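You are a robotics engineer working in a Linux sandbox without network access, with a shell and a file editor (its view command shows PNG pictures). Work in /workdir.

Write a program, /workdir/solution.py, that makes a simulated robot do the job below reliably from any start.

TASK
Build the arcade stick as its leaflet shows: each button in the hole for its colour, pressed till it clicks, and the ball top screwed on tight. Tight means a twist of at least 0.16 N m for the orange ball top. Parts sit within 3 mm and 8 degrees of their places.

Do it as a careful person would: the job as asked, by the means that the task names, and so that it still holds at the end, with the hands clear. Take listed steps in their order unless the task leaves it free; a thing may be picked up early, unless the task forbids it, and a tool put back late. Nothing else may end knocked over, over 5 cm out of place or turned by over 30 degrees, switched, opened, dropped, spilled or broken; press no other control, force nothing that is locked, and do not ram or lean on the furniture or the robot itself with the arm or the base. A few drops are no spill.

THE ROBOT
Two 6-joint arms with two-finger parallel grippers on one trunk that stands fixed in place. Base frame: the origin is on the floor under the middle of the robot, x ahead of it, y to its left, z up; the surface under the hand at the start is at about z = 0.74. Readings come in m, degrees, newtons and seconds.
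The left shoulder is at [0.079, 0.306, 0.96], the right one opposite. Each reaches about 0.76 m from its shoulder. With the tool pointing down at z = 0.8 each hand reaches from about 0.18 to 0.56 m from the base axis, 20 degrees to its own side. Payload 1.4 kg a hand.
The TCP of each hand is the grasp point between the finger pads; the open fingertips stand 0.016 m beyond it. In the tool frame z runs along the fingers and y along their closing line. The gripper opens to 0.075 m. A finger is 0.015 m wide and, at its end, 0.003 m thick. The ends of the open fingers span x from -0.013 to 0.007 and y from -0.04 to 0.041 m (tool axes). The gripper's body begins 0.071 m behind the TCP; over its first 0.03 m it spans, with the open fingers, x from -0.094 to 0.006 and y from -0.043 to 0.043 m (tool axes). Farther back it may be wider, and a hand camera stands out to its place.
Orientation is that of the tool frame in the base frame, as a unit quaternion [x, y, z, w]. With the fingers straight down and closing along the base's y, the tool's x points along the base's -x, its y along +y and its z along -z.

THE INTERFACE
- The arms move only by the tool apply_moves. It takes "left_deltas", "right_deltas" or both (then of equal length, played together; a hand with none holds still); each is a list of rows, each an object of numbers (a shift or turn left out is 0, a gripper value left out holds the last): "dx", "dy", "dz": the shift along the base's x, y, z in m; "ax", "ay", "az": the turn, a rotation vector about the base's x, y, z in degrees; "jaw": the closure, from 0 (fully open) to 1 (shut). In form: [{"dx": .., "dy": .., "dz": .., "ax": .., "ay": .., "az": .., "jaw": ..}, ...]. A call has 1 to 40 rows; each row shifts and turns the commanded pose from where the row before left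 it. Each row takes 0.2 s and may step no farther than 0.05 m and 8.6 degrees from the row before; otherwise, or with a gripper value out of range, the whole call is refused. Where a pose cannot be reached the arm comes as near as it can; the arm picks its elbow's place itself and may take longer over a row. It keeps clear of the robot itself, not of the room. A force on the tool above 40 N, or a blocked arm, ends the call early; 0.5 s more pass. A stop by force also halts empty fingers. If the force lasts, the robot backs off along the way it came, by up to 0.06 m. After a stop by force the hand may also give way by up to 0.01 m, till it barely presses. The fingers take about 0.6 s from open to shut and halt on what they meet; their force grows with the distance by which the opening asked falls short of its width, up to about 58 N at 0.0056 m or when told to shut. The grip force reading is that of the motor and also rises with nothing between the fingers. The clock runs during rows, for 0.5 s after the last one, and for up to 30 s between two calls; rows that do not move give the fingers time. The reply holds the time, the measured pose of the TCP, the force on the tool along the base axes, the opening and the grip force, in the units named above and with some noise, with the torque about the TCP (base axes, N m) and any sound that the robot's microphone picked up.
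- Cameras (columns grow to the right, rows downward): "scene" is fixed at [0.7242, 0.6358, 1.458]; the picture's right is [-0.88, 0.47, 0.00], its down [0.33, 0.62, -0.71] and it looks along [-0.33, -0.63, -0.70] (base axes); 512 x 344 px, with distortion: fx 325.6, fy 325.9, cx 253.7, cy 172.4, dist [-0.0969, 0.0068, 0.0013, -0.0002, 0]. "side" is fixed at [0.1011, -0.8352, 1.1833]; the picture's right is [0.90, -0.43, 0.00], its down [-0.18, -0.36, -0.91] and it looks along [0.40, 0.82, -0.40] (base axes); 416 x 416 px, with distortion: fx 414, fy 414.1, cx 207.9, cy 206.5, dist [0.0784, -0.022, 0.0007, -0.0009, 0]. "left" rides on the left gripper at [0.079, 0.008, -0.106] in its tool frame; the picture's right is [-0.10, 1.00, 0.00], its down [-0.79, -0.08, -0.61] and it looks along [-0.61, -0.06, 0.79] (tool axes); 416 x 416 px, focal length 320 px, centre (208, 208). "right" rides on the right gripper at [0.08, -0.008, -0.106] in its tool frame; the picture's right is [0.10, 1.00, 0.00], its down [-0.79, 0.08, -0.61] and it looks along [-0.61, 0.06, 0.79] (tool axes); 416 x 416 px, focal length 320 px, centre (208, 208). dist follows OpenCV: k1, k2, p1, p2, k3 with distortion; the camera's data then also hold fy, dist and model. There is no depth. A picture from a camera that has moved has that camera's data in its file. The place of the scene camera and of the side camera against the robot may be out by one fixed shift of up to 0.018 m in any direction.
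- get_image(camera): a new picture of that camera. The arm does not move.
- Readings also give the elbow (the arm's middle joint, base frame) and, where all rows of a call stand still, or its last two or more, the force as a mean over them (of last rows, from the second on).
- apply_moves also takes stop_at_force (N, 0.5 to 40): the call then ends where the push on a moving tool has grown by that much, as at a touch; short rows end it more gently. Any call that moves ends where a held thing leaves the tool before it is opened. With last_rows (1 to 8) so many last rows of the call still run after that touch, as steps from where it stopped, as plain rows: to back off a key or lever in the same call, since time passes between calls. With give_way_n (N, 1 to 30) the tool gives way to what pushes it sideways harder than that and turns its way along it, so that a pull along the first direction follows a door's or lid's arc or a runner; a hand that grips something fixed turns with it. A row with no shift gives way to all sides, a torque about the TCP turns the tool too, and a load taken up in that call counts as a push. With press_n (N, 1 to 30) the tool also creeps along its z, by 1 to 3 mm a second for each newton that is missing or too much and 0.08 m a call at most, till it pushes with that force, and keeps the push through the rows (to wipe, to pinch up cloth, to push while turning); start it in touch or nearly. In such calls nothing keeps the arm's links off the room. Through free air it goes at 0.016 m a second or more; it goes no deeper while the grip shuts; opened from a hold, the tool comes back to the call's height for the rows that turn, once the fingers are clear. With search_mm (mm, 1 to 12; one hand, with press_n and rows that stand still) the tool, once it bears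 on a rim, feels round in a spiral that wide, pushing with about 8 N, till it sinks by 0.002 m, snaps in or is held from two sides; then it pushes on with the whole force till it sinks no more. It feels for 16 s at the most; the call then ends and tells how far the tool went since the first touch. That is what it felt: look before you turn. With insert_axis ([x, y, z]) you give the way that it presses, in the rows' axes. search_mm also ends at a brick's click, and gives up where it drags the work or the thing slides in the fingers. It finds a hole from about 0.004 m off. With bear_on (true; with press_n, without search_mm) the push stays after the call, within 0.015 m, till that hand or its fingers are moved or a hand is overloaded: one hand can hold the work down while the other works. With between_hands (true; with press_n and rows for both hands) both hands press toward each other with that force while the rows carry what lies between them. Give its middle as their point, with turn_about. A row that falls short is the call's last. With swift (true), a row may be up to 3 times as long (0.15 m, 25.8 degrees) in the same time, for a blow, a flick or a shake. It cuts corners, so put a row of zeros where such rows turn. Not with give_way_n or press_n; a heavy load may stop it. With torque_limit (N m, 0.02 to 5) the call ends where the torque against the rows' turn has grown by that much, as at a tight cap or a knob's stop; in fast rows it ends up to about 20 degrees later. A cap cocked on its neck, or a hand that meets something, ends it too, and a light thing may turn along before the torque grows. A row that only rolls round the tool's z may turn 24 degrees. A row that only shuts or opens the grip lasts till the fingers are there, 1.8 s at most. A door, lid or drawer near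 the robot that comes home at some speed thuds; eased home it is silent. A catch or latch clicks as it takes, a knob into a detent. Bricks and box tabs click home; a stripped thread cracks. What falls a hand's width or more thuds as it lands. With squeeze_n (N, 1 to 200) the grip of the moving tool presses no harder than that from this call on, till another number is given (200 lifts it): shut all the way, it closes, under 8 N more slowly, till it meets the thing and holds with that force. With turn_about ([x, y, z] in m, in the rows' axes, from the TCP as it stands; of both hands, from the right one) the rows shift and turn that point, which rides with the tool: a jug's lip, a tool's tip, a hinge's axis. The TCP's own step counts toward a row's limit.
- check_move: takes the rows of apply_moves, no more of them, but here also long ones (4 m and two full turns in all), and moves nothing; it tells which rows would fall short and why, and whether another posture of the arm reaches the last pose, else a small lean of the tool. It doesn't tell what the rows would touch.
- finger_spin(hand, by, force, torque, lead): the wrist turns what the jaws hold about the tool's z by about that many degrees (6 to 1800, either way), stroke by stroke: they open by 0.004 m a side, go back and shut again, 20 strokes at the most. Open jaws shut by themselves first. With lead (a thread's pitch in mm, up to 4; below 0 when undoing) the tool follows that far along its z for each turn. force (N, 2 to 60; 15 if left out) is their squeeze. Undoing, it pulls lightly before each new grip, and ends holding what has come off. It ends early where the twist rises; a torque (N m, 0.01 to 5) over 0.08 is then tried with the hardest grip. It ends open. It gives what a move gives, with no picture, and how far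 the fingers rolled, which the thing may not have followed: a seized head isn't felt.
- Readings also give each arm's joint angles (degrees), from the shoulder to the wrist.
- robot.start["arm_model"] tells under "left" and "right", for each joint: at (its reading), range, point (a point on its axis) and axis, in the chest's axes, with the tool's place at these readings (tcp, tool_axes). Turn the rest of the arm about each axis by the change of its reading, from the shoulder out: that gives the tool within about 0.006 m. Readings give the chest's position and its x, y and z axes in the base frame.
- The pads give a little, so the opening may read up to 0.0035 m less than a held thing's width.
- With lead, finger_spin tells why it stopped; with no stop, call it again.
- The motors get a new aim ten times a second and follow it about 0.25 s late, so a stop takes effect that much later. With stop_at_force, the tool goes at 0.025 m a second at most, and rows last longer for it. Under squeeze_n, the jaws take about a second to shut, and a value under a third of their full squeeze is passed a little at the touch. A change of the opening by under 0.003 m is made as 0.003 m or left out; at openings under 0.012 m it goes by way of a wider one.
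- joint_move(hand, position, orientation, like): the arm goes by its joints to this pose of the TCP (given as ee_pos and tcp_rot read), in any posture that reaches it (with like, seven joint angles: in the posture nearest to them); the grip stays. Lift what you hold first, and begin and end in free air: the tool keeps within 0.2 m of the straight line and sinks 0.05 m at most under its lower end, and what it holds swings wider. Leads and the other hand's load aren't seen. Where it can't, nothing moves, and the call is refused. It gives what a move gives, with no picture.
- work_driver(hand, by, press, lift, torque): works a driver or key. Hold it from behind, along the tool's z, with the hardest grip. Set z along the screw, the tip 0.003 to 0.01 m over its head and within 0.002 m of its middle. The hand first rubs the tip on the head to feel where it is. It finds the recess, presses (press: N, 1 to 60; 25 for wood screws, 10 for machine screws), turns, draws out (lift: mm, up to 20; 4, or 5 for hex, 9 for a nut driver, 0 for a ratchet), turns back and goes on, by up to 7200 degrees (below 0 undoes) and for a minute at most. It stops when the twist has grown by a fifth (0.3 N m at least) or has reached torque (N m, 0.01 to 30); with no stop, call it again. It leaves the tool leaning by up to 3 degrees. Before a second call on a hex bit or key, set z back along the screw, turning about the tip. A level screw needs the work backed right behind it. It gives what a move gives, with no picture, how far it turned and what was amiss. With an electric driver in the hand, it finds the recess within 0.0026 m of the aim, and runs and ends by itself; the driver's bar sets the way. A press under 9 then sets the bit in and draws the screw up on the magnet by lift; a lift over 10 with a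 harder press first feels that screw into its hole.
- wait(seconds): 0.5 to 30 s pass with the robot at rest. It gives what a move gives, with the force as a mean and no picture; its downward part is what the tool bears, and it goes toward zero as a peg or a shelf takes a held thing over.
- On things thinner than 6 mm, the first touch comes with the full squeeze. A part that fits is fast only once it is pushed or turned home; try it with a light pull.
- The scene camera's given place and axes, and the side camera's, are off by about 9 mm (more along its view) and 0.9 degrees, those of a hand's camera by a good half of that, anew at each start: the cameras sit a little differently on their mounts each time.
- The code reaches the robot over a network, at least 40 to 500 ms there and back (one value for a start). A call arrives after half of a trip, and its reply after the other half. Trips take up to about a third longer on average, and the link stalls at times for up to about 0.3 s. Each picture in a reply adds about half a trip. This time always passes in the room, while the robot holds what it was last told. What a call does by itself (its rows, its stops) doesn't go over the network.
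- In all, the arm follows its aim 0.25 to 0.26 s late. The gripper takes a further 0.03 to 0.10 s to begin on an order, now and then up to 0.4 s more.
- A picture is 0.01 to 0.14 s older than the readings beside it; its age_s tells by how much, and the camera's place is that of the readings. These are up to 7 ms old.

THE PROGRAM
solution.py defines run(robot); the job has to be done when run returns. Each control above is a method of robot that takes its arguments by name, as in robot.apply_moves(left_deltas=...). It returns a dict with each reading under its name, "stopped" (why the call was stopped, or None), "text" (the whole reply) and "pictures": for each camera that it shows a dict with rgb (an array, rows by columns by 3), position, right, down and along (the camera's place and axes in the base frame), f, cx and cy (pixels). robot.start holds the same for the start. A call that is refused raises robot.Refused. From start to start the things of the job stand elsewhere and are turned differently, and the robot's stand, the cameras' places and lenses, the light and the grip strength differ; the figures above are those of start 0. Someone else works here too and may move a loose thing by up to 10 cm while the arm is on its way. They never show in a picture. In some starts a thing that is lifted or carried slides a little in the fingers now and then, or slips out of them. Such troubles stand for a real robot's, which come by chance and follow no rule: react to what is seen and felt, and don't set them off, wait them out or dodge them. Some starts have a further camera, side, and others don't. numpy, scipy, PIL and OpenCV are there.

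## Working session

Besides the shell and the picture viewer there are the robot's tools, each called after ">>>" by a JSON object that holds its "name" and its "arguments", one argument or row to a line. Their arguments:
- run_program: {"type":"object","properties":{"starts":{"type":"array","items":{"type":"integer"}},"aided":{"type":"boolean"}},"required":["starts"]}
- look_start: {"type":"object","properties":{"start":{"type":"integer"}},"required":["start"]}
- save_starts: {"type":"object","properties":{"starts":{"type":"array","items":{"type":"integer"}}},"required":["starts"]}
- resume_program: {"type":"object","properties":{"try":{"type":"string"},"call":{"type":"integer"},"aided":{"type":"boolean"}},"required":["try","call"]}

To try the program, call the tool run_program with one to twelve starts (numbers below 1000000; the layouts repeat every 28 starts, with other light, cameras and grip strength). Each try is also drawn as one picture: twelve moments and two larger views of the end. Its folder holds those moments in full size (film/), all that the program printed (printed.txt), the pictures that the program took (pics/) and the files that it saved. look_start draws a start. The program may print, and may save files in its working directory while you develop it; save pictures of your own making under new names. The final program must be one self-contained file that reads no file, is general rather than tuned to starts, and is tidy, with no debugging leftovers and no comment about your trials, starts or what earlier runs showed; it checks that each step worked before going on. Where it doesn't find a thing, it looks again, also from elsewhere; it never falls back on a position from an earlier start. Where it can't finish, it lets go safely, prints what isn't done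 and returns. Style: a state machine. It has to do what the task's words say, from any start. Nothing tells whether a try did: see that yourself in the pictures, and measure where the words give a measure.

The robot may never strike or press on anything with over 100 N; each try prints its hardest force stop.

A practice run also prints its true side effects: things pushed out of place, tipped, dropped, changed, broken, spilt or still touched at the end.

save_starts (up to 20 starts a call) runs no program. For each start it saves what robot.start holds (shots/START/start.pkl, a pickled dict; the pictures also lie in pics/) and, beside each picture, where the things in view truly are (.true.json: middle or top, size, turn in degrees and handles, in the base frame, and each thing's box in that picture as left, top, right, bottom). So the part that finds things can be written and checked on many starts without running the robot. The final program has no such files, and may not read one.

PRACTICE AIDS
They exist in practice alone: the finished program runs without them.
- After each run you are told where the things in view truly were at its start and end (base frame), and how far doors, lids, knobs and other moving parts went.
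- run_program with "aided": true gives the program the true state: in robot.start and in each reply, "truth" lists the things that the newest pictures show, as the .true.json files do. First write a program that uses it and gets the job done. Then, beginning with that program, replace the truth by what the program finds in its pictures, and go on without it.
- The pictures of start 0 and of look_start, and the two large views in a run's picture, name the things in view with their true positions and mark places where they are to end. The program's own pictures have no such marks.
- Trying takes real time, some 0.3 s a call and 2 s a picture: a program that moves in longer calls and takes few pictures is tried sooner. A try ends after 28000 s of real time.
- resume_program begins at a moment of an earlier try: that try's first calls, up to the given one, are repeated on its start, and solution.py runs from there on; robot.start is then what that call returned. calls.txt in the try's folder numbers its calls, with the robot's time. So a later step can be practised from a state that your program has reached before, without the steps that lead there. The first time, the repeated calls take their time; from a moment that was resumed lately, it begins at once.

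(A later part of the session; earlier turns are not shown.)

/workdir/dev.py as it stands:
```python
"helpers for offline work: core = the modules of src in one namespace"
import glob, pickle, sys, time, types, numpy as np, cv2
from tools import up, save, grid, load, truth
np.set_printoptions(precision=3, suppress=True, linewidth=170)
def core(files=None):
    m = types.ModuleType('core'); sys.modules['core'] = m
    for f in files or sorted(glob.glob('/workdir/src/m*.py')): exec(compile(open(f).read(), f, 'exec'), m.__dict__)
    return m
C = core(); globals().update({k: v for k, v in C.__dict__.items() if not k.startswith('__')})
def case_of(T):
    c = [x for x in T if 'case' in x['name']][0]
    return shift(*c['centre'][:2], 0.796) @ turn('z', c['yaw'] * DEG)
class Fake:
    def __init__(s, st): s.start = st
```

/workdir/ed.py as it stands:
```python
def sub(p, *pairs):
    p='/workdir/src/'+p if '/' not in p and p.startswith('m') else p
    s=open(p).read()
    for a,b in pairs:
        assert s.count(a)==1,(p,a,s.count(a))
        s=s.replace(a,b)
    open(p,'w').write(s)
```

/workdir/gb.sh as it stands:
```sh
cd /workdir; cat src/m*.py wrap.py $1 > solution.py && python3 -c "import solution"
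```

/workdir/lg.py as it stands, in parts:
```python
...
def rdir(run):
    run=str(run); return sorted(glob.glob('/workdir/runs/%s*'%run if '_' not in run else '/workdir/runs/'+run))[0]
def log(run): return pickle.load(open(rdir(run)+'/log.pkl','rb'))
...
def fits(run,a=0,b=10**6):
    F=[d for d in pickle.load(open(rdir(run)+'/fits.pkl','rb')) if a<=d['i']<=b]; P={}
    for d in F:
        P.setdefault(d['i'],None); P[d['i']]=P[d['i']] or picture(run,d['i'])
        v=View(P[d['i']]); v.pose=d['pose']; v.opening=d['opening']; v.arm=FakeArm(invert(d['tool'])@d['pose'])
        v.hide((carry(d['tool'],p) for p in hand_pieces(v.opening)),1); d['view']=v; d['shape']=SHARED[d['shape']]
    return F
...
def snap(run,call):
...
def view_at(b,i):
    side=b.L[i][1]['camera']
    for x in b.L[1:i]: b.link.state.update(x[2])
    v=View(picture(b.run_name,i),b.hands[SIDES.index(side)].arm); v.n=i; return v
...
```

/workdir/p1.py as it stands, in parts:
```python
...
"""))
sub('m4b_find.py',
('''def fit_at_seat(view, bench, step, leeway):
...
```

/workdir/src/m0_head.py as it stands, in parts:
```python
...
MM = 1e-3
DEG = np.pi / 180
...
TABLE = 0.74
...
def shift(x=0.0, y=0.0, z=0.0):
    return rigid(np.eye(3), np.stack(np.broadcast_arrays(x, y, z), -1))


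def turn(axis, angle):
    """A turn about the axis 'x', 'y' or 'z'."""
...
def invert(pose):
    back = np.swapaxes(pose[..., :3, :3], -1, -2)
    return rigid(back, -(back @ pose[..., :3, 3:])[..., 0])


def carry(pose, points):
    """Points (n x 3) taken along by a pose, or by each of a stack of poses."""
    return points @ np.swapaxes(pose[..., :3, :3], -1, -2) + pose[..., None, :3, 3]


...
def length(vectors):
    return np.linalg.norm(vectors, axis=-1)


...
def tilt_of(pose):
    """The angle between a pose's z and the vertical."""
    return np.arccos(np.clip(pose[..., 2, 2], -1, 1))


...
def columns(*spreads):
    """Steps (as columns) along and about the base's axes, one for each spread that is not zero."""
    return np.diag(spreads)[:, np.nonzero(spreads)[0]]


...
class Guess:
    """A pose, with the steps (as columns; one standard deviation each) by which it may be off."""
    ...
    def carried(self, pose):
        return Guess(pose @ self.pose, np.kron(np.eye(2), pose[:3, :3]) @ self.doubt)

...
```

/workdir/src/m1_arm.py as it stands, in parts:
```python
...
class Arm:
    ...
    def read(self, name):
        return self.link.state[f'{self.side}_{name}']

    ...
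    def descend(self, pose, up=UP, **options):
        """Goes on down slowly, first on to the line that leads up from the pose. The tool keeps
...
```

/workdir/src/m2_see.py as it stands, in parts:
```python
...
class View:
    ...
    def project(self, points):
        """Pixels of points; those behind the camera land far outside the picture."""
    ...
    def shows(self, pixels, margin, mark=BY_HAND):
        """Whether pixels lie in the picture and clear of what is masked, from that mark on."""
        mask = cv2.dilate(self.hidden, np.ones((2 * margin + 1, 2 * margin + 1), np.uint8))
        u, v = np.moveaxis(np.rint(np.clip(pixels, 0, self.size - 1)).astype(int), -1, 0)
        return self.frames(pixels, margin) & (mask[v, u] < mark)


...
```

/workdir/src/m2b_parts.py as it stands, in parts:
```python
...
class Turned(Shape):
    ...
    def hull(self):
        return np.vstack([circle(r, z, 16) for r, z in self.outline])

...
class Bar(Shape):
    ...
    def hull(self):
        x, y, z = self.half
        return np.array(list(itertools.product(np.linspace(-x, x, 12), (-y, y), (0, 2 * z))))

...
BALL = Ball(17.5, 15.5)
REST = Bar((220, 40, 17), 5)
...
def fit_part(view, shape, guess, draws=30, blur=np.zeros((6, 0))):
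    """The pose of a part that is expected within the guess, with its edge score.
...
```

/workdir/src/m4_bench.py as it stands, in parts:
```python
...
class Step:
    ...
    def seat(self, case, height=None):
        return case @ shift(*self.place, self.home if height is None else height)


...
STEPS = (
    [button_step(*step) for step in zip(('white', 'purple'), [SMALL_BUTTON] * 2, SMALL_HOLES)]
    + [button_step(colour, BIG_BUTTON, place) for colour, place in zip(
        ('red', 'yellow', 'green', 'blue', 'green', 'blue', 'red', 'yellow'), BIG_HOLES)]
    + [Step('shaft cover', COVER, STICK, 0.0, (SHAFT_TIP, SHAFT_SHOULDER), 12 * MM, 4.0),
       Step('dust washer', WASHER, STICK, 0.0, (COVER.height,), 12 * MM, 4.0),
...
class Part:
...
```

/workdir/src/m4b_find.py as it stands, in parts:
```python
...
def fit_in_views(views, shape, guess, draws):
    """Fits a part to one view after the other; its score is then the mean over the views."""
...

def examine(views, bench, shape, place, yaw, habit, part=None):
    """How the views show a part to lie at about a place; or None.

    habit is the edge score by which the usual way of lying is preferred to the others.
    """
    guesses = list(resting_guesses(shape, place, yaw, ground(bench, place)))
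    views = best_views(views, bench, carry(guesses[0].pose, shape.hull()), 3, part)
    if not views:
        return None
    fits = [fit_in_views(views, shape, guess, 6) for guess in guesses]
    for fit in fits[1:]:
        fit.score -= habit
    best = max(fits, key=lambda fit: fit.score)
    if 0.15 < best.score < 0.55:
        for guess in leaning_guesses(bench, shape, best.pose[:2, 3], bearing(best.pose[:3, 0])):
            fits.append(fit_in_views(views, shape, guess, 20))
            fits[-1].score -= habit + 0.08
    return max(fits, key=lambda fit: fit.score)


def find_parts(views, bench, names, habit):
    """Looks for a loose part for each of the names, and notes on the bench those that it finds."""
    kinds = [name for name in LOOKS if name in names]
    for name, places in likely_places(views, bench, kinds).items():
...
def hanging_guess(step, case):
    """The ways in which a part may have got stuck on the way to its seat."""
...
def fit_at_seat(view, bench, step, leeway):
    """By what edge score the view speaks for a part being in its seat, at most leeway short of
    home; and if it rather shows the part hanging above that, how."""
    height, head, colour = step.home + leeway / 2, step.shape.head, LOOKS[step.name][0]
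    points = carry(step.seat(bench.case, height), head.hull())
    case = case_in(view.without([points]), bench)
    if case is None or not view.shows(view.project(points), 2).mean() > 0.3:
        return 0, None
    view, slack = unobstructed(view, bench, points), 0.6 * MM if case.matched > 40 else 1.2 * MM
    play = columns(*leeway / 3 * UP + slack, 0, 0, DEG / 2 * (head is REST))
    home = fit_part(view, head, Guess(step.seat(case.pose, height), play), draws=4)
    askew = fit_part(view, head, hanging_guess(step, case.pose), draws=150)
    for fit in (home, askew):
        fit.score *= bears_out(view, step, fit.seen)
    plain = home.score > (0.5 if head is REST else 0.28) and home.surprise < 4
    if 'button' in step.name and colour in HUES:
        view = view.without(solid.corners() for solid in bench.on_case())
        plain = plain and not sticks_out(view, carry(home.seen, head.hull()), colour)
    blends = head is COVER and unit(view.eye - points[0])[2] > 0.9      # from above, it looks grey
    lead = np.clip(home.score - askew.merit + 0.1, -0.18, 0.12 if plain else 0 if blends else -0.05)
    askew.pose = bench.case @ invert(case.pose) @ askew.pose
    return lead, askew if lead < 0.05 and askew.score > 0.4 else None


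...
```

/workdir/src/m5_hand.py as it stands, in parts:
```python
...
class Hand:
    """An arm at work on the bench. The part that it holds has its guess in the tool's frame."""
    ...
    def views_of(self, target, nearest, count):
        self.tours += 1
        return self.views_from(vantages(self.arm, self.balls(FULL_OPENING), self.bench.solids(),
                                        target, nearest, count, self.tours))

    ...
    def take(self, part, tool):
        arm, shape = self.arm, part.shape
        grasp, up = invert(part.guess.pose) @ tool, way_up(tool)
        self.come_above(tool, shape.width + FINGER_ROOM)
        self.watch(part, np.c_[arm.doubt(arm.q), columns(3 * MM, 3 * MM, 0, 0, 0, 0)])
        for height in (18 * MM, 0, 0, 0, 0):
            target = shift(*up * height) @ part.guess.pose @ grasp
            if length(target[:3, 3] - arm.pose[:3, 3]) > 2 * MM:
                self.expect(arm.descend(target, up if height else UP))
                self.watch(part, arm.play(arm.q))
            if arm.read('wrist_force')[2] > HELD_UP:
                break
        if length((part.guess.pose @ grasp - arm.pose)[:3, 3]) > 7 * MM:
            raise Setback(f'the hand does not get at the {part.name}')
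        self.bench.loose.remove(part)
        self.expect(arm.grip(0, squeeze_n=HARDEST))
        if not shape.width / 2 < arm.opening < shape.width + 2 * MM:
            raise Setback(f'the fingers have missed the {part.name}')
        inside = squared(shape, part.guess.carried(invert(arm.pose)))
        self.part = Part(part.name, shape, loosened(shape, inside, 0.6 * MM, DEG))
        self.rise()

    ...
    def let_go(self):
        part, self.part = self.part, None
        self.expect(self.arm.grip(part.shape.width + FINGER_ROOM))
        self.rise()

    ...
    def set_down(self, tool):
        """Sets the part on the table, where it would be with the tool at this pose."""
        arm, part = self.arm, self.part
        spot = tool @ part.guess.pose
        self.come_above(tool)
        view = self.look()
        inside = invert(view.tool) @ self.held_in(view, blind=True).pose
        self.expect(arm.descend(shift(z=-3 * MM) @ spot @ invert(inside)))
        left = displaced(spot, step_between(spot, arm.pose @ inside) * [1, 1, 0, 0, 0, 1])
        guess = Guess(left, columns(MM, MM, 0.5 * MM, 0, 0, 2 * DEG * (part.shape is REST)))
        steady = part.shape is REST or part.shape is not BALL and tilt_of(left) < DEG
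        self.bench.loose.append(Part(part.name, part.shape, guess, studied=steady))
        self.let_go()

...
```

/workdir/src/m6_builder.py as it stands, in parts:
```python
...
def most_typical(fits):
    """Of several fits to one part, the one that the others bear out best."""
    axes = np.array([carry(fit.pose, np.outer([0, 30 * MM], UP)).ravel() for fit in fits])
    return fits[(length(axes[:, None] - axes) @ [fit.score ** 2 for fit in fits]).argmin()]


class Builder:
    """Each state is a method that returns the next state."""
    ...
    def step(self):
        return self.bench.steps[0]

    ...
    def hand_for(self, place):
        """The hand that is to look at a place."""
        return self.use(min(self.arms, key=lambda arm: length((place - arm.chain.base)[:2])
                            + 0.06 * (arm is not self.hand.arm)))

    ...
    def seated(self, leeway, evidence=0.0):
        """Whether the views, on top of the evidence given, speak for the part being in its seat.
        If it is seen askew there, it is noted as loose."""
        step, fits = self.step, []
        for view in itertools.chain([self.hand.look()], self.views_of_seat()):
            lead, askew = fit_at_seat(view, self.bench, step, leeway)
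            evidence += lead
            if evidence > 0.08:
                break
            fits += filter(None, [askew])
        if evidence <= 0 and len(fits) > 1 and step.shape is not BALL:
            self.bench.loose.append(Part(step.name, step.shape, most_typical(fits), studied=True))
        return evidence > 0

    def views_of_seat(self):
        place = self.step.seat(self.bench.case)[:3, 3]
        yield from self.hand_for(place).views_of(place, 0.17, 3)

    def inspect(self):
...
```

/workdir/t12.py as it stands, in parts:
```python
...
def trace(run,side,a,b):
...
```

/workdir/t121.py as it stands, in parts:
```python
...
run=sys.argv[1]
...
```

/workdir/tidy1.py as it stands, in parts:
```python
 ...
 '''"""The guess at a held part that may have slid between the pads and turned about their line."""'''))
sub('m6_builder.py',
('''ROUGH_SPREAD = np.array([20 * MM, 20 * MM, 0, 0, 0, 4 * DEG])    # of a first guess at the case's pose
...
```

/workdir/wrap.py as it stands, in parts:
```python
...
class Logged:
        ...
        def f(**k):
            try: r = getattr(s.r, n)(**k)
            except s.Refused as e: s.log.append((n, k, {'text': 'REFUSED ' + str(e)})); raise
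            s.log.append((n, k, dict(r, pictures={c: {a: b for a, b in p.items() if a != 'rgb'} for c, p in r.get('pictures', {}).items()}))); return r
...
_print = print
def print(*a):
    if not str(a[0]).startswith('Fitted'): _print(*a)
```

View /workdir/v/a.png

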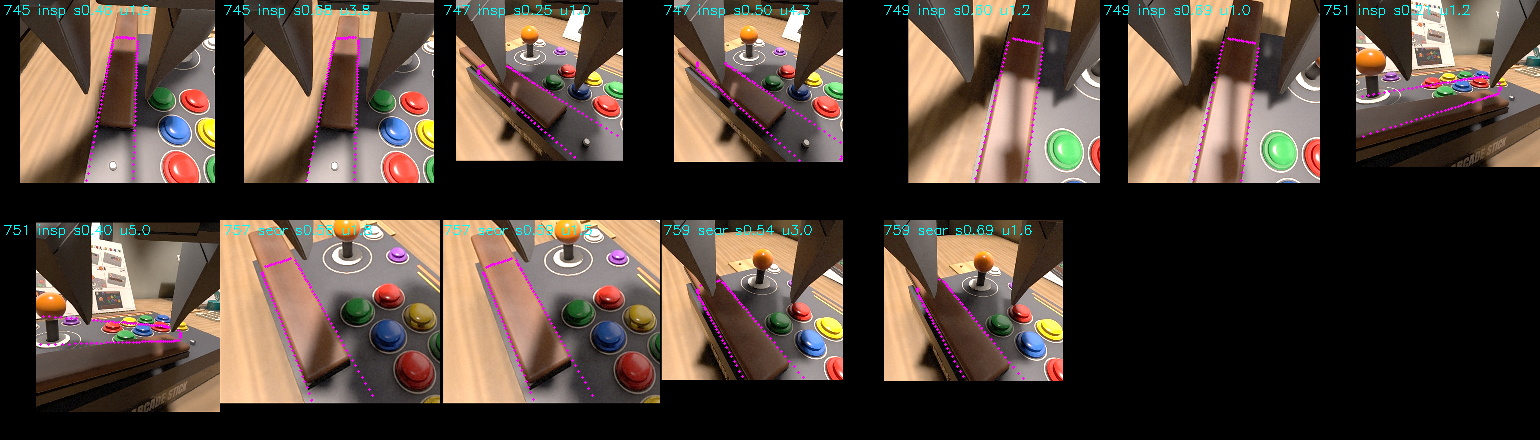

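```bash
cd /workdir && cp old/src_ctx15a/m2b_parts.py src/m2b_parts.py && cp old/src_ctx15a/m4b_find.py src/m4b_find.py && diff -r old/src_ctx15a src; cat > p2.py <<'E'
from ed import sub
sub('m4b_find.py',
('''def examine(views, bench, shape, place, yaw, habit, part=None):
''', '''def sliding_guesses(shape, pose):
    """The places along its length where the palm rest may be, since its long edges fit there."""
    spreads = columns(7 * MM, MM, 2 * MM, DEG, DEG, DEG / 2)
    return [Guess(shift(x=along), spreads).carried(pose)
            for along in np.arange(-100, 101, 20) * MM if shape is REST]


def examine(views, bench, shape, place, yaw, habit, part=None):
'''),
('''            fits[-1].score -= habit + 0.08
    return max(fits, key=lambda fit: fit.score)
''', '''            fits[-1].score -= habit + 0.08
    best = max(fits, key=lambda fit: fit.score)
    for guess in sliding_guesses(shape, best.pose):
        fits.append(fit_in_views(views, shape, guess, 6))
        fits[-1].score -= habit + 0.04
    return max(fits, key=lambda fit: fit.score)
'''),
("""    if case is None or not view.shows(view.project(points), 2).mean() > 0.3:
""", """    if case is None or view.shows(view.project(points), 2).mean() <= (0.7 if head is REST else 0.3):
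"""),
("""    askew = fit_part(view, head, hanging_guess(step, case.pose), draws=150)
""", """    askew = fit_part(view, head, hanging_guess(step, case.pose), draws=150)
    slid = [fit_part(view, head, guess, draws=6) for guess in sliding_guesses(head, askew.pose)]
    askew = max([askew] + slid, key=lambda fit: fit.merit)
"""))
E
python3 p2.py; cat > t136.py <<'E'
from lg import *
import re, multiprocessing as mp
REC = []
_f = C.fit_part
def fp(*a, **k): r = _f(*a, **k); REC.append(r); return r
C.fit_part = fp
def one(run):
    T = open(rdir(run) + '/trace.txt').read().split('\n'); out = []; L = log(run)
    c = [t for x in L for t in x[2].get('truth', []) if 'case' in t['name']][-1]; case = shift(*c['centre'][:2], 0.796) @ turn('z', c['yaw'] * DEG)
    for l in T:
        if '===' in l: name = l.split('=== ')[1].strip()
        m = re.match(r'(\d+)-(\d+) (inspect|search|study)', l)
        if m and name == 'palm rest':
            b = snap(run, int(m[1]))
            for i in range(int(m[1]) + 1, int(m[2]) + 1):
                if b.L[i][0] != 'get_image': continue
                t = next(t for x in L[i::-1] for t in x[2].get('truth', []) if 'rest' in t['name']); tc = carry(invert(case), np.array([t['centre']]))[0] * 1e3
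                v = view_at(b, i); REC.clear(); b.bench.loose = []
                vis = v.shows(v.project(carry(STEPS[-1].seat(b.bench.case), REST.hull())), 2).mean()
                lead, ask = fit_at_seat(v, b.bench, STEPS[-1], 0)
                if not REC: continue
                best = max(REC[1:], key=lambda f: f.merit); e = carry(invert(b.bench.case) @ best.pose, REST.middle[None])[0] * 1e3
                out.append('%s %d %s d%.2f vis %.2f truth %s home %.2f ask %.2f best %.2f at %s lead %+.2f' % (run[-3:], i, m[3][:3], length(v.eye - carry(case, np.array([[0, -0.074, 0]]))[0]), vis, tc.round(0), REC[0].score, REC[1].merit, best.merit, e.round(0), lead))
    return '\n'.join(out)
if __name__ == '__main__':
    runs = sorted(os.path.basename(r) for a in sys.argv[1:] for r in glob.glob('runs/' + a))
    print('\n'.join(filter(None, mp.Pool(2).map(one, runs, 1))))
E
grep -n "import\|C *=" dev.py | head; OMP_NUM_THREADS=1 python3 t136.py '059_*' '05[012]_*'
```

```text
diff -r old/src_ctx15a/m5_hand.py src/m5_hand.py
139c139
<         if fit.merit < (0.38 if part.shape is REST else 0.15 if coloured else 0.27):
---
>         if fit.merit < (0.3 if part.shape is REST else 0.15 if coloured else 0.27):
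2:import glob, pickle, sys, time, types, numpy as np, cv2
3:from tools import up, save, grid, load, truth
9:C = core(); globals().update({k: v for k, v in C.__dict__.items() if not k.startswith('__')})
211 508 ins d0.19 vis 0.75 truth [  1. -74.   8.] home 0.75 ask 0.79 best 0.83 at [ -6. -76.  11.] lead +0.03
211 512 ins d0.18 vis 0.85 truth [  1. -74.   8.] home 0.72 ask 0.71 best 0.71 at [ -0. -73.   9.] lead +0.11
211 514 ins d0.17 vis 0.75 truth [  1. -74.   8.] home 0.81 ask 0.80 best 0.82 at [  2. -73.   9.] lead +0.09
211 520 sea d0.30 vis 0.81 truth [  1. -74.   8.] home 0.76 ask 0.78 best 0.78 at [  1. -73.  10.] lead +0.08
211 522 sea d0.18 vis 0.81 truth [  1. -74.   8.] home 0.86 ask 0.86 best 0.87 at [  0. -73.  10.] lead +0.09
212 579 ins d0.19 vis 0.85 truth [ -0. -74.   8.] home 0.73 ask 0.66 best 0.70 at [ -4. -77.  10.] lead +0.12
212 581 ins d0.17 vis 0.71 truth [ -0. -74.   8.] home 0.71 ask 0.71 best 0.73 at [ -4. -74.   8.] lead +0.08
212 583 ins d0.21 vis 0.98 truth [ -0. -74.   8.] home 0.66 ask 0.75 best 0.75 at [ -0. -74.  12.] lead +0.01
212 585 ins d0.22 vis 0.96 truth [ -0. -74.   8.] home 0.81 ask 0.80 best 0.81 at [ -0. -74.   9.] lead +0.10
212 591 sea d0.30 vis 0.85 truth [ -0. -74.   8.] home 0.79 ask 0.77 best 0.78 at [ -2. -74.   9.] lead +0.11
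212 593 sea d0.18 vis 0.77 truth [ -0. -74.   8.] home 0.72 ask 0.66 best 0.71 at [-18. -75.  12.] lead +0.11
212 595 sea d0.20 vis 0.98 truth [ -0. -74.   8.] home 0.65 ask 0.59 best 0.59 at [ -5. -75.  11.] lead +0.12
214 563 ins d0.19 vis 0.79 truth [  0. -74.   8.] home 0.58 ask 0.58 best 0.65 at [-21. -75.   9.] lead +0.04
215 547 ins d0.21 vis 0.94 truth [ -0. -74.   8.] home 0.76 ask 0.74 best 0.76 at [  1. -74.   7.] lead +0.10
216 556 ins d0.20 vis 0.83 truth [  0. -74.   8.] home 0.71 ask 0.70 best 0.71 at [ -0. -74.   8.] lead +0.10
217 597 ins d0.20 vis 0.83 truth [ -0. -75.   8.] home 0.69 ask 0.79 best 0.81 at [-37. -75.  17.] lead -0.02
217 599 ins d0.18 vis 0.73 truth [ -0. -75.   8.] home 0.46 ask 0.46 best 0.49 at [ -1. -74.   7.] lead -0.05
217 603 ins d0.19 vis 0.90 truth [ -0. -75.   8.] home 0.56 ask 0.53 best 0.55 at [ -2. -75.   9.] lead +0.11
222 1072 ins d0.22 vis 0.92 truth [ -1. -75.   8.] home 0.80 ask 0.82 best 0.85 at [  2. -75.  15.] lead +0.05
226 545 ins d0.18 vis 0.75 truth [ -1. -74.   8.] home 0.76 ask 0.74 best 0.74 at [ -1. -74.  11.] lead +0.12
227 554 stu d0.71 vis 0.98 truth [-459.  -17.  -48.] home 0.00 ask 0.00 best 0.16 at [-102.  -74.   11.] lead -0.06
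227 574 ins d0.19 vis 0.81 truth [ -1. -74.   8.] home 0.85 ask 0.85 best 0.85 at [-39. -75.  11.] lead +0.10
228 544 ins d0.19 vis 0.75 truth [ -0. -74.   8.] home 0.59 ask 0.56 best 0.56 at [  0. -75.  10.] lead +0.12
229 531 ins d0.20 vis 0.85 truth [  1. -74.   8.] home 0.90 ask 0.89 best 0.90 at [  2. -74.  15.] lead +0.10
233 575 ins d0.21 vis 0.83 truth [ -1. -74.   8.] home 0.79 ask 0.78 best 0.80 at [-47. -74.  11.] lead +0.09
222 548 ins d0.21 vis 0.92 truth [ -1. -74.   8.] home 0.89 ask 0.86 best 0.89 at [ -3. -75.  16.] lead -0.05
222 552 ins d0.19 vis 0.81 truth [ -1. -74.   8.] home 0.62 ask 0.61 best 0.62 at [ -0. -75.   9.] lead +0.10
222 554 ins d0.19 vis 0.71 truth [ -1. -74.   8.] home 0.76 ask 0.75 best 0.76 at [  1. -75.  10.] lead +0.09
234 531 ins d0.19 vis 0.75 truth [  1. -74.   8.] home 0.61 ask 0.67 best 0.80 at [  1. -78.  15.] lead -0.09
234 533 ins d0.19 vis 0.88 truth [  1. -74.   8.] home 0.72 ask 0.71 best 0.72 at [  1. -74.   8.] lead +0.10
235 536 stu d0.69 vis 1.00 truth [  87. -466.  -48.] home 0.22 ask 0.28 best 0.47 at [116. -76.  -1.] lead -0.15
235 556 ins d0.19 vis 0.75 truth [ -0. -73.   8.] home 0.77 ask 0.76 best 0.77 at [ -1. -74.   8.] lead +0.10
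236 542 ins d0.20 vis 0.79 truth [  1. -75.   8.] home 0.83 ask 0.82 best 0.82 at [ -1. -75.   9.] lead +0.11
237 590 sea d0.60 vis 0.75 truth [-71. 274. -48.] home 0.34 ask 0.53 best 0.67 at [108. -75.  13.] lead -0.18
237 593 sea d0.55 vis 0.73 truth [-71. 274. -48.] home 0.14 ask 0.50 best 0.61 at [-10. -74.  19.] lead -0.18
237 597 stu d0.59 vis 1.00 truth [-71. 274. -48.] home 0.41 ask 0.48 best 0.56 at [  4. -74.  15.] lead -0.05
238 637 ins d0.21 vis 0.85 truth [ -1. -74.   8.] home 0.69 ask 0.77 best 0.83 at [ -5. -76.  18.] lead -0.04
238 641 ins d0.18 vis 0.73 truth [ -1. -74.   8.] home 0.48 ask 0.47 best 0.49 at [ -1. -74.   8.] lead -0.05
238 643 ins d0.17 vis 0.83 truth [ -1. -74.   8.] home 0.82 ask 0.81 best 0.82 at [-20. -75.  10.] lead +0.10
238 645 ins d0.17 vis 0.75 truth [ -1. -74.   8.] home 0.67 ask 0.66 best 0.80 at [ 56. -74.   8.] lead -0.02
239 588 ins d0.20 vis 0.79 truth [  0. -74.   8.] home 0.67 ask 0.68 best 0.74 at [ -3. -77.  16.] lead +0.03
240 581 ins d0.21 vis 0.85 truth [  0. -74.   8.] home 0.56 ask 0.56 best 0.59 at [ -7. -76.  15.] lead +0.07
241 581 ins d0.19 vis 0.75 truth [ -1. -75.   8.] home 0.84 ask 0.82 best 0.84 at [ -4. -73.  10.] lead +0.11
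242 554 ins d0.19 vis 0.75 truth [ -0. -73.   8.] home 0.60 ask 0.61 best 0.64 at [  2. -75.  13.] lead +0.06
243 521 ins d0.21 vis 0.96 truth [ -0. -74.   8.] home 0.75 ask 0.74 best 0.76 at [ -1. -74.   7.] lead +0.09
244 581 ins d0.19 vis 0.83 truth [  0. -74.   8.] home 0.60 ask 0.60 best 0.60 at [ -0. -74.   8.] lead +0.09
245 591 ins d0.19 vis 0.83 truth [  0. -74.   8.] home 0.82 ask 0.83 best 0.83 at [-38. -74.  10.] lead +0.09
246 634 ins d0.20 vis 0.90 truth [ -0. -74.   8.] home 0.69 ask 0.68 best 0.68 at [ -3. -74.   8.] lead +0.10
247 534 ins d0.21 vis 0.92 truth [ -1. -74.   8.] home 0.76 ask 0.77 best 0.77 at [ -0. -74.   9.] lead +0.10
248 573 stu d0.59 vis 1.00 truth [-358. -152.  -48.] home 0.44 ask 0.40 best 0.51 at [-63. -77.   7.] lead -0.05
249 628 ins d0.20 vis 0.83 truth [  0. -74.   8.] home 0.82 ask 0.81 best 0.81 at [ -1. -75.  14.] lead +0.11
250 590 ins d0.20 vis 0.81 truth [ -0. -74.   8.] home 0.85 ask 0.84 best 0.86 at [ -2. -75.  15.] lead +0.09
251 583 ins d0.20 vis 0.81 truth [  1. -75.   8.] home 0.82 ask 0.81 best 0.82 at [ -1. -74.   8.] lead +0.09
252 559 ins d0.21 vis 0.92 truth [ -0. -74.   8.] home 0.84 ask 0.88 best 0.91 at [ -4. -75.  17.] lead +0.03
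252 563 ins d0.18 vis 0.77 truth [ -0. -74.   8.] home 0.48 ask 0.47 best 0.48 at [ -1. -75.   9.] lead -0.05
252 565 ins d0.18 vis 0.77 truth [ -0. -74.   8.] home 0.76 ask 0.77 best 0.77 at [ -0. -75.  10.] lead +0.09
253 535 ins d0.21 vis 0.83 truth [ -1. -74.   8.] home 0.69 ask 0.69 best 0.70 at [ -1. -75.  15.] lead +0.09
254 536 ins d0.18 vis 0.75 truth [ -1. -74.   8.] home 0.83 ask 0.83 best 0.83 at [ -1. -74.   9.] lead +0.11
255 594 ins d0.20 vis 0.77 truth [ -1. -74.   8.] home 0.86 ask 0.84 best 0.85 at [-41. -75.  11.] lead +0.10
256 549 ins d0.20 vis 0.79 truth [ -2. -74.   8.] home 0.75 ask 0.73 best 0.76 at [ -2. -74.   8.] lead +0.09
265 649 ins d0.18 vis 0.75 truth [ 88. -72.  15.] home 0.32 ask 0.40 best 0.65 at [101. -75.   5.] lead -0.18
265 653 ins d0.17 vis 0.83 truth [ 88. -72.  15.] home 0.19 ask 0.28 best 0.28 at [  0. -73.  12.] lead -0.05
265 662 sea d0.26 vis 0.81 truth [ 88. -72.  15.] home 0.36 ask 0.39 best 0.48 at [ 84. -72.   9.] lead -0.05
265 666 sea d0.18 vis 0.88 truth [ 88. -72.  15.] home 0.30 ask 0.42 best 0.51 at [-35. -73.  16.] lead -0.12
265 688 ins d0.19 vis 0.88 truth [ 94. -73.  14.] home 0.26 ask 0.29 best 0.37 at [-113.  -78.    0.] lead -0.05
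265 695 ins d0.18 vis 0.90 truth [ 94. -73.  14.] home 0.22 ask 0.29 best 0.34 at [ 60. -71.  13.] lead -0.05
265 701 sea d0.28 vis 0.73 truth [ 94. -73.  14.] home 0.39 ask 0.46 best 0.50 at [-111.  -74.    8.] lead -0.05
265 703 sea d0.17 vis 0.71 truth [ 94. -73.  14.] home 0.26 ask 0.35 best 0.37 at [  0. -74.  11.] lead -0.05
265 705 sea d0.20 vis 0.94 truth [ 94. -73.  14.] home 0.24 ask 0.27 best 0.35 at [ 57. -75.   3.] lead -0.05
265 710 sea d0.29 vis 0.92 truth [ 94. -73.  14.] home 0.21 ask 0.26 best 0.52 at [ 89. -73.  13.] lead -0.18
265 712 sea d0.34 vis 1.00 truth [ 94. -73.  14.] home 0.29 ask 0.33 best 0.47 at [-88. -74.   9.] lead -0.08
265 714 sea d0.33 vis 1.00 truth [ 94. -73.  14.] home 0.24 ask 0.30 best 0.56 at [ 97. -75.   5.] lead -0.18
265 717 sea d0.34 vis 1.00 truth [ 94. -73.  14.] home 0.30 ask 0.35 best 0.49 at [ 97. -75.  14.] lead -0.09
265 807 sea d0.37 vis 0.88 truth [ 94. -73.  14.] home 0.26 ask 0.41 best 0.69 at [ 94. -73.   2.] lead -0.18
265 809 sea d0.17 vis 0.73 truth [ 94. -73.  14.] home 0.27 ask 0.37 best 0.39 at [ 14. -74.  12.] lead -0.05
265 814 sea d0.21 vis 0.90 truth [ 94. -73.  14.] home 0.16 ask 0.29 best 0.56 at [ 90. -73.  -8.] lead -0.18
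265 842 ins d0.19 vis 0.85 truth [ 94. -75.  14.] home 0.24 ask 0.19 best 0.26 at [ -2. -77.  10.] lead -0.05
265 858 sea d0.19 vis 0.90 truth [ 94. -75.  14.] home 0.19 ask 0.19 best 0.28 at [-78. -77.  -3.] lead -0.05
265 860 sea d0.27 vis 0.88 truth [ 94. -75.  14.] home 0.30 ask 0.34 best 0.47 at [ 78. -75.  15.] lead -0.07
265 862 sea d0.33 vis 1.00 truth [ 94. -75.  14.] home 0.20 ask 0.30 best 0.41 at [-96. -73.   2.] lead -0.12
265 865 sea d0.35 vis 0.94 truth [ 94. -75.  14.] home 0.27 ask 0.26 best 0.41 at [ 97. -74.   8.] lead -0.05
265 867 sea d0.31 vis 0.92 truth [ 94. -75.  14.] home 0.28 ask 0.38 best 0.54 at [ 95. -72.   2.] lead -0.16
265 956 sea d0.27 vis 0.73 truth [ 94. -75.  14.] home 0.56 ask 0.58 best 0.65 at [ 22. -76.  12.] lead +0.01
265 960 sea d0.19 vis 0.90 truth [ 94. -75.  14.] home 0.27 ask 0.26 best 0.41 at [ 84. -75.  -1.] lead -0.05
265 981 sea d0.27 vis 0.77 truth [ 94. -75.  14.] home 0.28 ask 0.29 best 0.53 at [ 63. -79.  19.] lead -0.15
265 983 sea d0.18 vis 0.81 truth [ 94. -75.  14.] home 0.34 ask 0.41 best 0.59 at [ 79. -75.  15.] lead -0.16
265 985 sea d0.18 vis 0.88 truth [ 94. -75.  14.] home 0.26 ask 0.34 best 0.54 at [-54. -76.  23.] lead -0.17
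265 998 sea d0.19 vis 0.83 truth [ 94. -75.  14.] home 0.29 ask 0.34 best 0.49 at [ 88. -76.  12.] lead -0.10
265 1000 sea d0.20 vis 0.98 truth [ 94. -75.  14.] home 0.18 ask 0.25 best 0.35 at [ 79. -75. -10.] lead -0.07
265 1005 sea d0.27 vis 0.81 truth [ 94. -75.  14.] home 0.35 ask 0.39 best 0.58 at [ 98. -74.   8.] lead -0.13
265 1007 sea d0.29 vis 1.00 truth [ 94. -75.  14.] home 0.37 ask 0.35 best 0.61 at [ 78. -75.  13.] lead -0.14
265 1009 sea d0.32 vis 1.00 truth [ 94. -75.  14.] home 0.23 ask 0.29 best 0.58 at [ 92. -73.   2.] lead -0.18
265 1012 sea d0.31 vis 1.00 truth [ 94. -75.  14.] home 0.36 ask 0.32 best 0.56 at [ 93. -74.  10.] lead -0.11
265 1016 stu d0.25 vis 0.81 truth [ 94. -75.  14.] home 0.08 ask 0.38 best 0.40 at [  0. -74.  11.] lead -0.18
265 1037 ins d0.18 vis 0.79 truth [  0. -73.   8.] home 0.64 ask 0.61 best 0.65 at [-13. -76.  13.] lead +0.10
266 604 ins d0.19 vis 0.73 truth [-48. -76.  14.] home 0.74 ask 0.71 best 0.83 at [-54. -76.  14.] lead -0.05
266 608 ins d0.16 vis 0.73 truth [-48. -76.  14.] home 0.19 ask 0.46 best 0.72 at [-49. -76.  13.] lead -0.18
266 672 ins d0.20 vis 0.83 truth [ 65. -75.  15.] home 0.44 ask 0.53 best 0.70 at [ 63. -75.  18.] lead -0.16
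266 674 ins d0.18 vis 0.81 truth [ 65. -75.  15.] home 0.18 ask 0.25 best 0.57 at [ 65. -74.  14.] lead -0.18
266 676 ins d0.20 vis 0.92 truth [ 65. -75.  15.] home 0.49 ask 0.55 best 0.82 at [ 66. -75.  17.] lead -0.18
266 678 ins d0.20 vis 0.92 truth [ 65. -75.  15.] home 0.43 ask 0.44 best 0.58 at [ 75. -73.   4.] lead -0.05
266 699 sea d0.24 vis 0.73 truth [ 68. -64.  14.] home 0.01 ask 0.07 best 0.21 at [ 69. -67.  30.] lead -0.10
266 701 sea d0.18 vis 0.85 truth [ 68. -64.  14.] home -0.02 ask 0.33 best 0.37 at [ -0. -73.  17.] lead -0.18
266 703 sea d0.20 vis 0.92 truth [ 68. -64.  14.] home 0.32 ask 0.47 best 0.54 at [ 14. -75.  16.] lead -0.12
266 705 sea d0.20 vis 0.83 truth [ 68. -64.  14.] home -0.04 ask 0.03 best 0.11 at [ 67. -64.  24.] lead -0.05
266 707 sea d0.29 vis 1.00 truth [ 68. -64.  14.] home -0.04 ask 0.06 best 0.22 at [ 67. -69.  32.] lead -0.17
266 709 sea d0.34 vis 1.00 truth [ 68. -64.  14.] home 0.54 ask 0.43 best 0.53 at [ -1. -77.   4.] lead -0.05
266 711 sea d0.30 vis 1.00 truth [ 68. -64.  14.] home 0.65 ask 0.59 best 0.73 at [ 41. -71.   8.] lead -0.05
266 713 sea d0.31 vis 1.00 truth [ 68. -64.  14.] home 0.15 ask 0.39 best 0.52 at [ 70. -73.   4.] lead -0.18
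266 715 stu d0.29 vis 1.00 truth [ 68. -64.  14.] home -0.03 ask 0.08 best 0.20 at [ 60. -69.  30.] lead -0.13
266 717 stu d0.33 vis 1.00 truth [ 68. -64.  14.] home 0.32 ask 0.37 best 0.40 at [ 37. -73.  12.] lead -0.05
266 733 sea d0.18 vis 0.81 truth [ 67. -64.  14.] home 0.01 ask 0.23 best 0.30 at [  6. -73.  18.] lead -0.18
266 737 sea d0.18 vis 0.75 truth [ 67. -64.  14.] home -0.04 ask -0.00 best 0.19 at [-68. -76.   9.] lead -0.13
266 739 sea d0.31 vis 1.00 truth [ 67. -64.  14.] home -0.05 ask 0.07 best 0.18 at [-52. -72.   7.] lead -0.14
266 741 sea d0.29 vis 1.00 truth [ 67. -64.  14.] home 0.40 ask 0.38 best 0.72 at [ 64. -75.  14.] lead -0.18
266 743 sea d0.35 vis 1.00 truth [ 67. -64.  14.] home -0.08 ask 0.27 best 0.34 at [ -3. -75.  11.] lead -0.18
266 745 sea d0.28 vis 0.75 truth [ 67. -64.  14.] home -0.04 ask 0.01 best 0.60 at [ 66. -67.  20.] lead -0.18
266 747 stu d0.27 vis 1.00 truth [ 67. -64.  14.] home -0.04 ask 0.05 best 0.19 at [-44. -74.  10.] lead -0.13
266 749 stu d0.28 vis 1.00 truth [ 67. -64.  14.] home 0.39 ask 0.48 best 0.50 at [  1. -75.  12.] lead -0.05
266 763 sea d0.26 vis 0.73 truth [ 68. -63.  14.] home -0.01 ask 0.09 best 0.22 at [ -2. -80.  10.] lead -0.13
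266 765 sea d0.18 vis 0.83 truth [ 68. -63.  14.] home -0.01 ask 0.13 best 0.15 at [-13. -78.   5.] lead -0.06
266 767 sea d0.19 vis 0.92 truth [ 68. -63.  14.] home -0.04 ask 0.04 best 0.14 at [ 67. -64.  29.] lead -0.08
266 769 sea d0.18 vis 0.83 truth [ 68. -63.  14.] home 0.54 ask 0.42 best 0.53 at [ 55. -76.  27.] lead -0.05
266 771 sea d0.30 vis 1.00 truth [ 68. -63.  14.] home -0.05 ask 0.09 best 0.12 at [106. -73.  37.] lead -0.08
266 773 sea d0.37 vis 1.00 truth [ 68. -63.  14.] home 0.26 ask 0.33 best 0.49 at [ 73. -76.  13.] lead -0.13
266 776 sea d0.28 vis 1.00 truth [ 68. -63.  14.] home 0.14 ask 0.37 best 0.62 at [ 62. -74.  16.] lead -0.18
266 780 stu d0.28 vis 1.00 truth [ 68. -63.  14.] home -0.03 ask 0.08 best 0.11 at [-10. -80.   6.] lead -0.05
266 782 stu d0.34 vis 1.00 truth [ 68. -63.  14.] home 0.49 ask 0.52 best 0.52 at [  0. -74.  11.] lead -0.05
268 581 ins d0.20 vis 0.85 truth [ -0. -74.   8.] home 0.57 ask 0.54 best 0.58 at [ -5. -77.  11.] lead +0.09
269 638 ins d0.19 vis 0.75 truth [-42. -76.  14.] home 0.57 ask 0.68 best 0.79 at [-35. -75.  13.] lead -0.12
269 642 ins d0.19 vis 0.88 truth [-42. -76.  14.] home 0.57 ask 0.74 best 0.88 at [-26. -70.   9.] lead -0.18
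269 745 ins d0.20 vis 0.92 truth [-67. -75.  15.] home 0.46 ask 0.62 best 0.78 at [ 42. -76.  18.] lead -0.18
269 747 ins d0.18 vis 0.81 truth [-67. -75.  15.] home 0.25 ask 0.43 best 0.64 at [-69. -72.  16.] lead -0.18
269 751 ins d0.18 vis 0.98 truth [-67. -75.  15.] home 0.21 ask 0.30 best 0.43 at [-71. -69.  34.] lead -0.12
269 757 sea d0.26 vis 0.79 truth [-67. -75.  15.] home 0.58 ask 0.58 best 0.83 at [-73. -75.  13.] lead -0.15
270 592 ins d0.20 vis 0.81 truth [-66. -74.  15.] home 0.47 ask 0.50 best 0.70 at [-69. -73.  14.] lead -0.13
270 594 ins d0.17 vis 0.71 truth [-66. -74.  15.] home 0.59 ask 0.61 best 0.72 at [-64. -74.  15.] lead -0.03
270 598 ins d0.20 vis 0.98 truth [-66. -74.  15.] home 0.25 ask 0.52 best 0.77 at [-61. -76.  13.] lead -0.18
270 604 sea d0.29 vis 0.81 truth [-66. -74.  15.] home 0.54 ask 0.56 best 0.71 at [-75. -74.   9.] lead -0.06
270 606 sea d0.18 vis 0.79 truth [-66. -74.  15.] home 0.48 ask 0.49 best 0.65 at [-33. -69.  11.] lead -0.06
270 608 sea d0.19 vis 0.79 truth [-66. -74.  15.] home 0.14 ask 0.46 best 0.71 at [-65. -74.  15.] lead -0.18
270 610 sea d0.17 vis 0.79 truth [-66. -74.  15.] home 0.27 ask 0.25 best 0.34 at [-103.  -71.    3.] lead -0.05
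270 612 sea d0.27 vis 0.88 truth [-66. -74.  15.] home 0.38 ask 0.39 best 0.58 at [-66. -74.  15.] lead -0.09
270 614 sea d0.34 vis 1.00 truth [-66. -74.  15.] home 0.15 ask 0.38 best 0.50 at [ 39. -74.  17.] lead -0.18
270 617 sea d0.31 vis 1.00 truth [-66. -74.  15.] home 0.48 ask 0.50 best 0.69 at [-62. -77.   8.] lead -0.11
270 619 sea d0.28 vis 1.00 truth [-66. -74.  15.] home 0.29 ask 0.33 best 0.77 at [-65. -73.  16.] lead -0.18
270 621 stu d0.25 vis 0.71 truth [-66. -74.  15.] home 0.47 ask 0.51 best 0.74 at [-65. -74.  16.] lead -0.17
```

```bash
cd /workdir && python3 - <<'E'
from lg import *
L=log('059_start266')
for i in list(range(689,693))+list(range(722,727))+list(range(754,759)):
    n,k,r=L[i]; print(i,n,r.get('right_gripper_width'),r.get('right_grip_force'),[ (t['centre'],t['tilt']) for t in r.get('truth',[]) if 'rest' in t['name']])
E
```

```text
689 get_image None None [([0.39, -0.195, 0.811], 3)]
690 apply_moves 0.0521 0.1 [([0.39, -0.195, 0.811], 3)]
691 apply_moves 0.0391 50.8 [([0.39, -0.196, 0.811], 3)]
692 apply_moves 0.0 38.9 [([0.401, -0.198, 0.81], 16)]
722 apply_moves 0.0521 0.0 [([0.401, -0.198, 0.81], 16)]
723 get_image None None [([0.401, -0.198, 0.81], 16)]
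724 apply_moves 0.0521 0.1 [([0.401, -0.198, 0.81], 16)]
725 apply_moves 0.0422 51.3 [([0.401, -0.197, 0.81], 16)]
726 apply_moves 0.0422 51.1 [([0.401, -0.197, 0.81], 16)]
754 apply_moves 0.0521 0.0 [([0.401, -0.197, 0.81], 16)]
755 get_image None None [([0.401, -0.197, 0.81], 16)]
756 apply_moves 0.0521 0.0 [([0.401, -0.197, 0.81], 16)]
757 apply_moves 0.0422 50.2 [([0.402, -0.198, 0.81], 16)]
758 apply_moves 0.0422 50.7 [([0.402, -0.198, 0.81], 16)]
```

```bash
cd /workdir && cat > p3.py <<'E'
from ed import sub
sub('m5_hand.py',
("""        if not shape.width / 2 < arm.opening < shape.width + 2 * MM:
""", """        if not shape.width / 2 < arm.opening < shape.width + (4 if shape is REST else 2) * MM:
"""),
("""        steady = part.shape is REST or part.shape is not BALL and tilt_of(left) < DEG
        self.bench.loose.append(Part(part.name, part.shape, guess, studied=steady))
""", """        upright = carry(left, part.shape.hull())[:, 2].max() > TABLE + REST.half[0]
        steady = upright or part.shape not in (BALL, REST) and tilt_of(left) < DEG
        self.bench.loose.append(Part(part.name, part.shape, guess, studied=steady))
"""))
sub('m6_builder.py',
("""            if evidence > 0.08:
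                break
""", """            if evidence > (0.25 if step.shape is REST else 0.08):
                break
"""),
("""            self.bench.loose.append(Part(step.name, step.shape, most_typical(fits), studied=True))
""", """            studied = step.shape is not REST
            self.bench.loose.append(Part(step.name, step.shape, most_typical(fits), studied))
"""),
("""        yield from self.hand_for(place).views_of(place, 0.17, 3)
""", """        nearest, count = (0.22, 4) if self.step.shape is REST else (0.17, 3)
        yield from self.hand_for(place).views_of(place, nearest, count)
"""))
E
python3 p3.py && python3 lint.py; cat > g7.py <<'E'
FL = {'n': 0}
KIND = [None]
plan0, feel0 = Builder.plan, Hand.feel_in
def kind(): return int(abs(ROBOT.start['left_ee_pos'][0]) * 1e4) % 6
def feel1(h, tool_at, rim, widths):
    if h.part.shape is not REST or FL['n'] >= 1: return feel0(h, tool_at, rim, widths)
    FL['n'] += 1; inside = h.part.guess.pose
    off = [shift(y=5 * MM), shift(x=6 * MM), shift(x=80 * MM) @ turn('z', 2.5 * DEG) @ shift(x=-80 * MM), shift(x=-80 * MM) @ turn('z', 2.5 * DEG) @ shift(x=80 * MM), shift(-4 * MM, -4 * MM), shift(y=-6 * MM)][kind()]
    _print('OFFSET', kind(), ROBOT.n()); h.off = inside @ off @ invert(inside)
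    h.arm.descend(tool_at(rim + 6 * MM) @ h.off); h.arm.descend(tool_at(rim - 3 * MM) @ h.off)
    raise Placed
class Placed(Exception): pass
insert0 = Hand.insert
def insert1(h, step, tool):
    try: return insert0(h, step, tool)
    except Placed: return h.let_go()
Hand.feel_in, Hand.insert = feel1, insert1
def main(R):
    b = Builder(R); b.run(); return b
E
sh gb.sh g7.py
```

```text
unused globals {'_', 'run', 'button_step'}
unused attrs set()
unused methods set()
long [] trailing [] lines 2820 blank3 0
```

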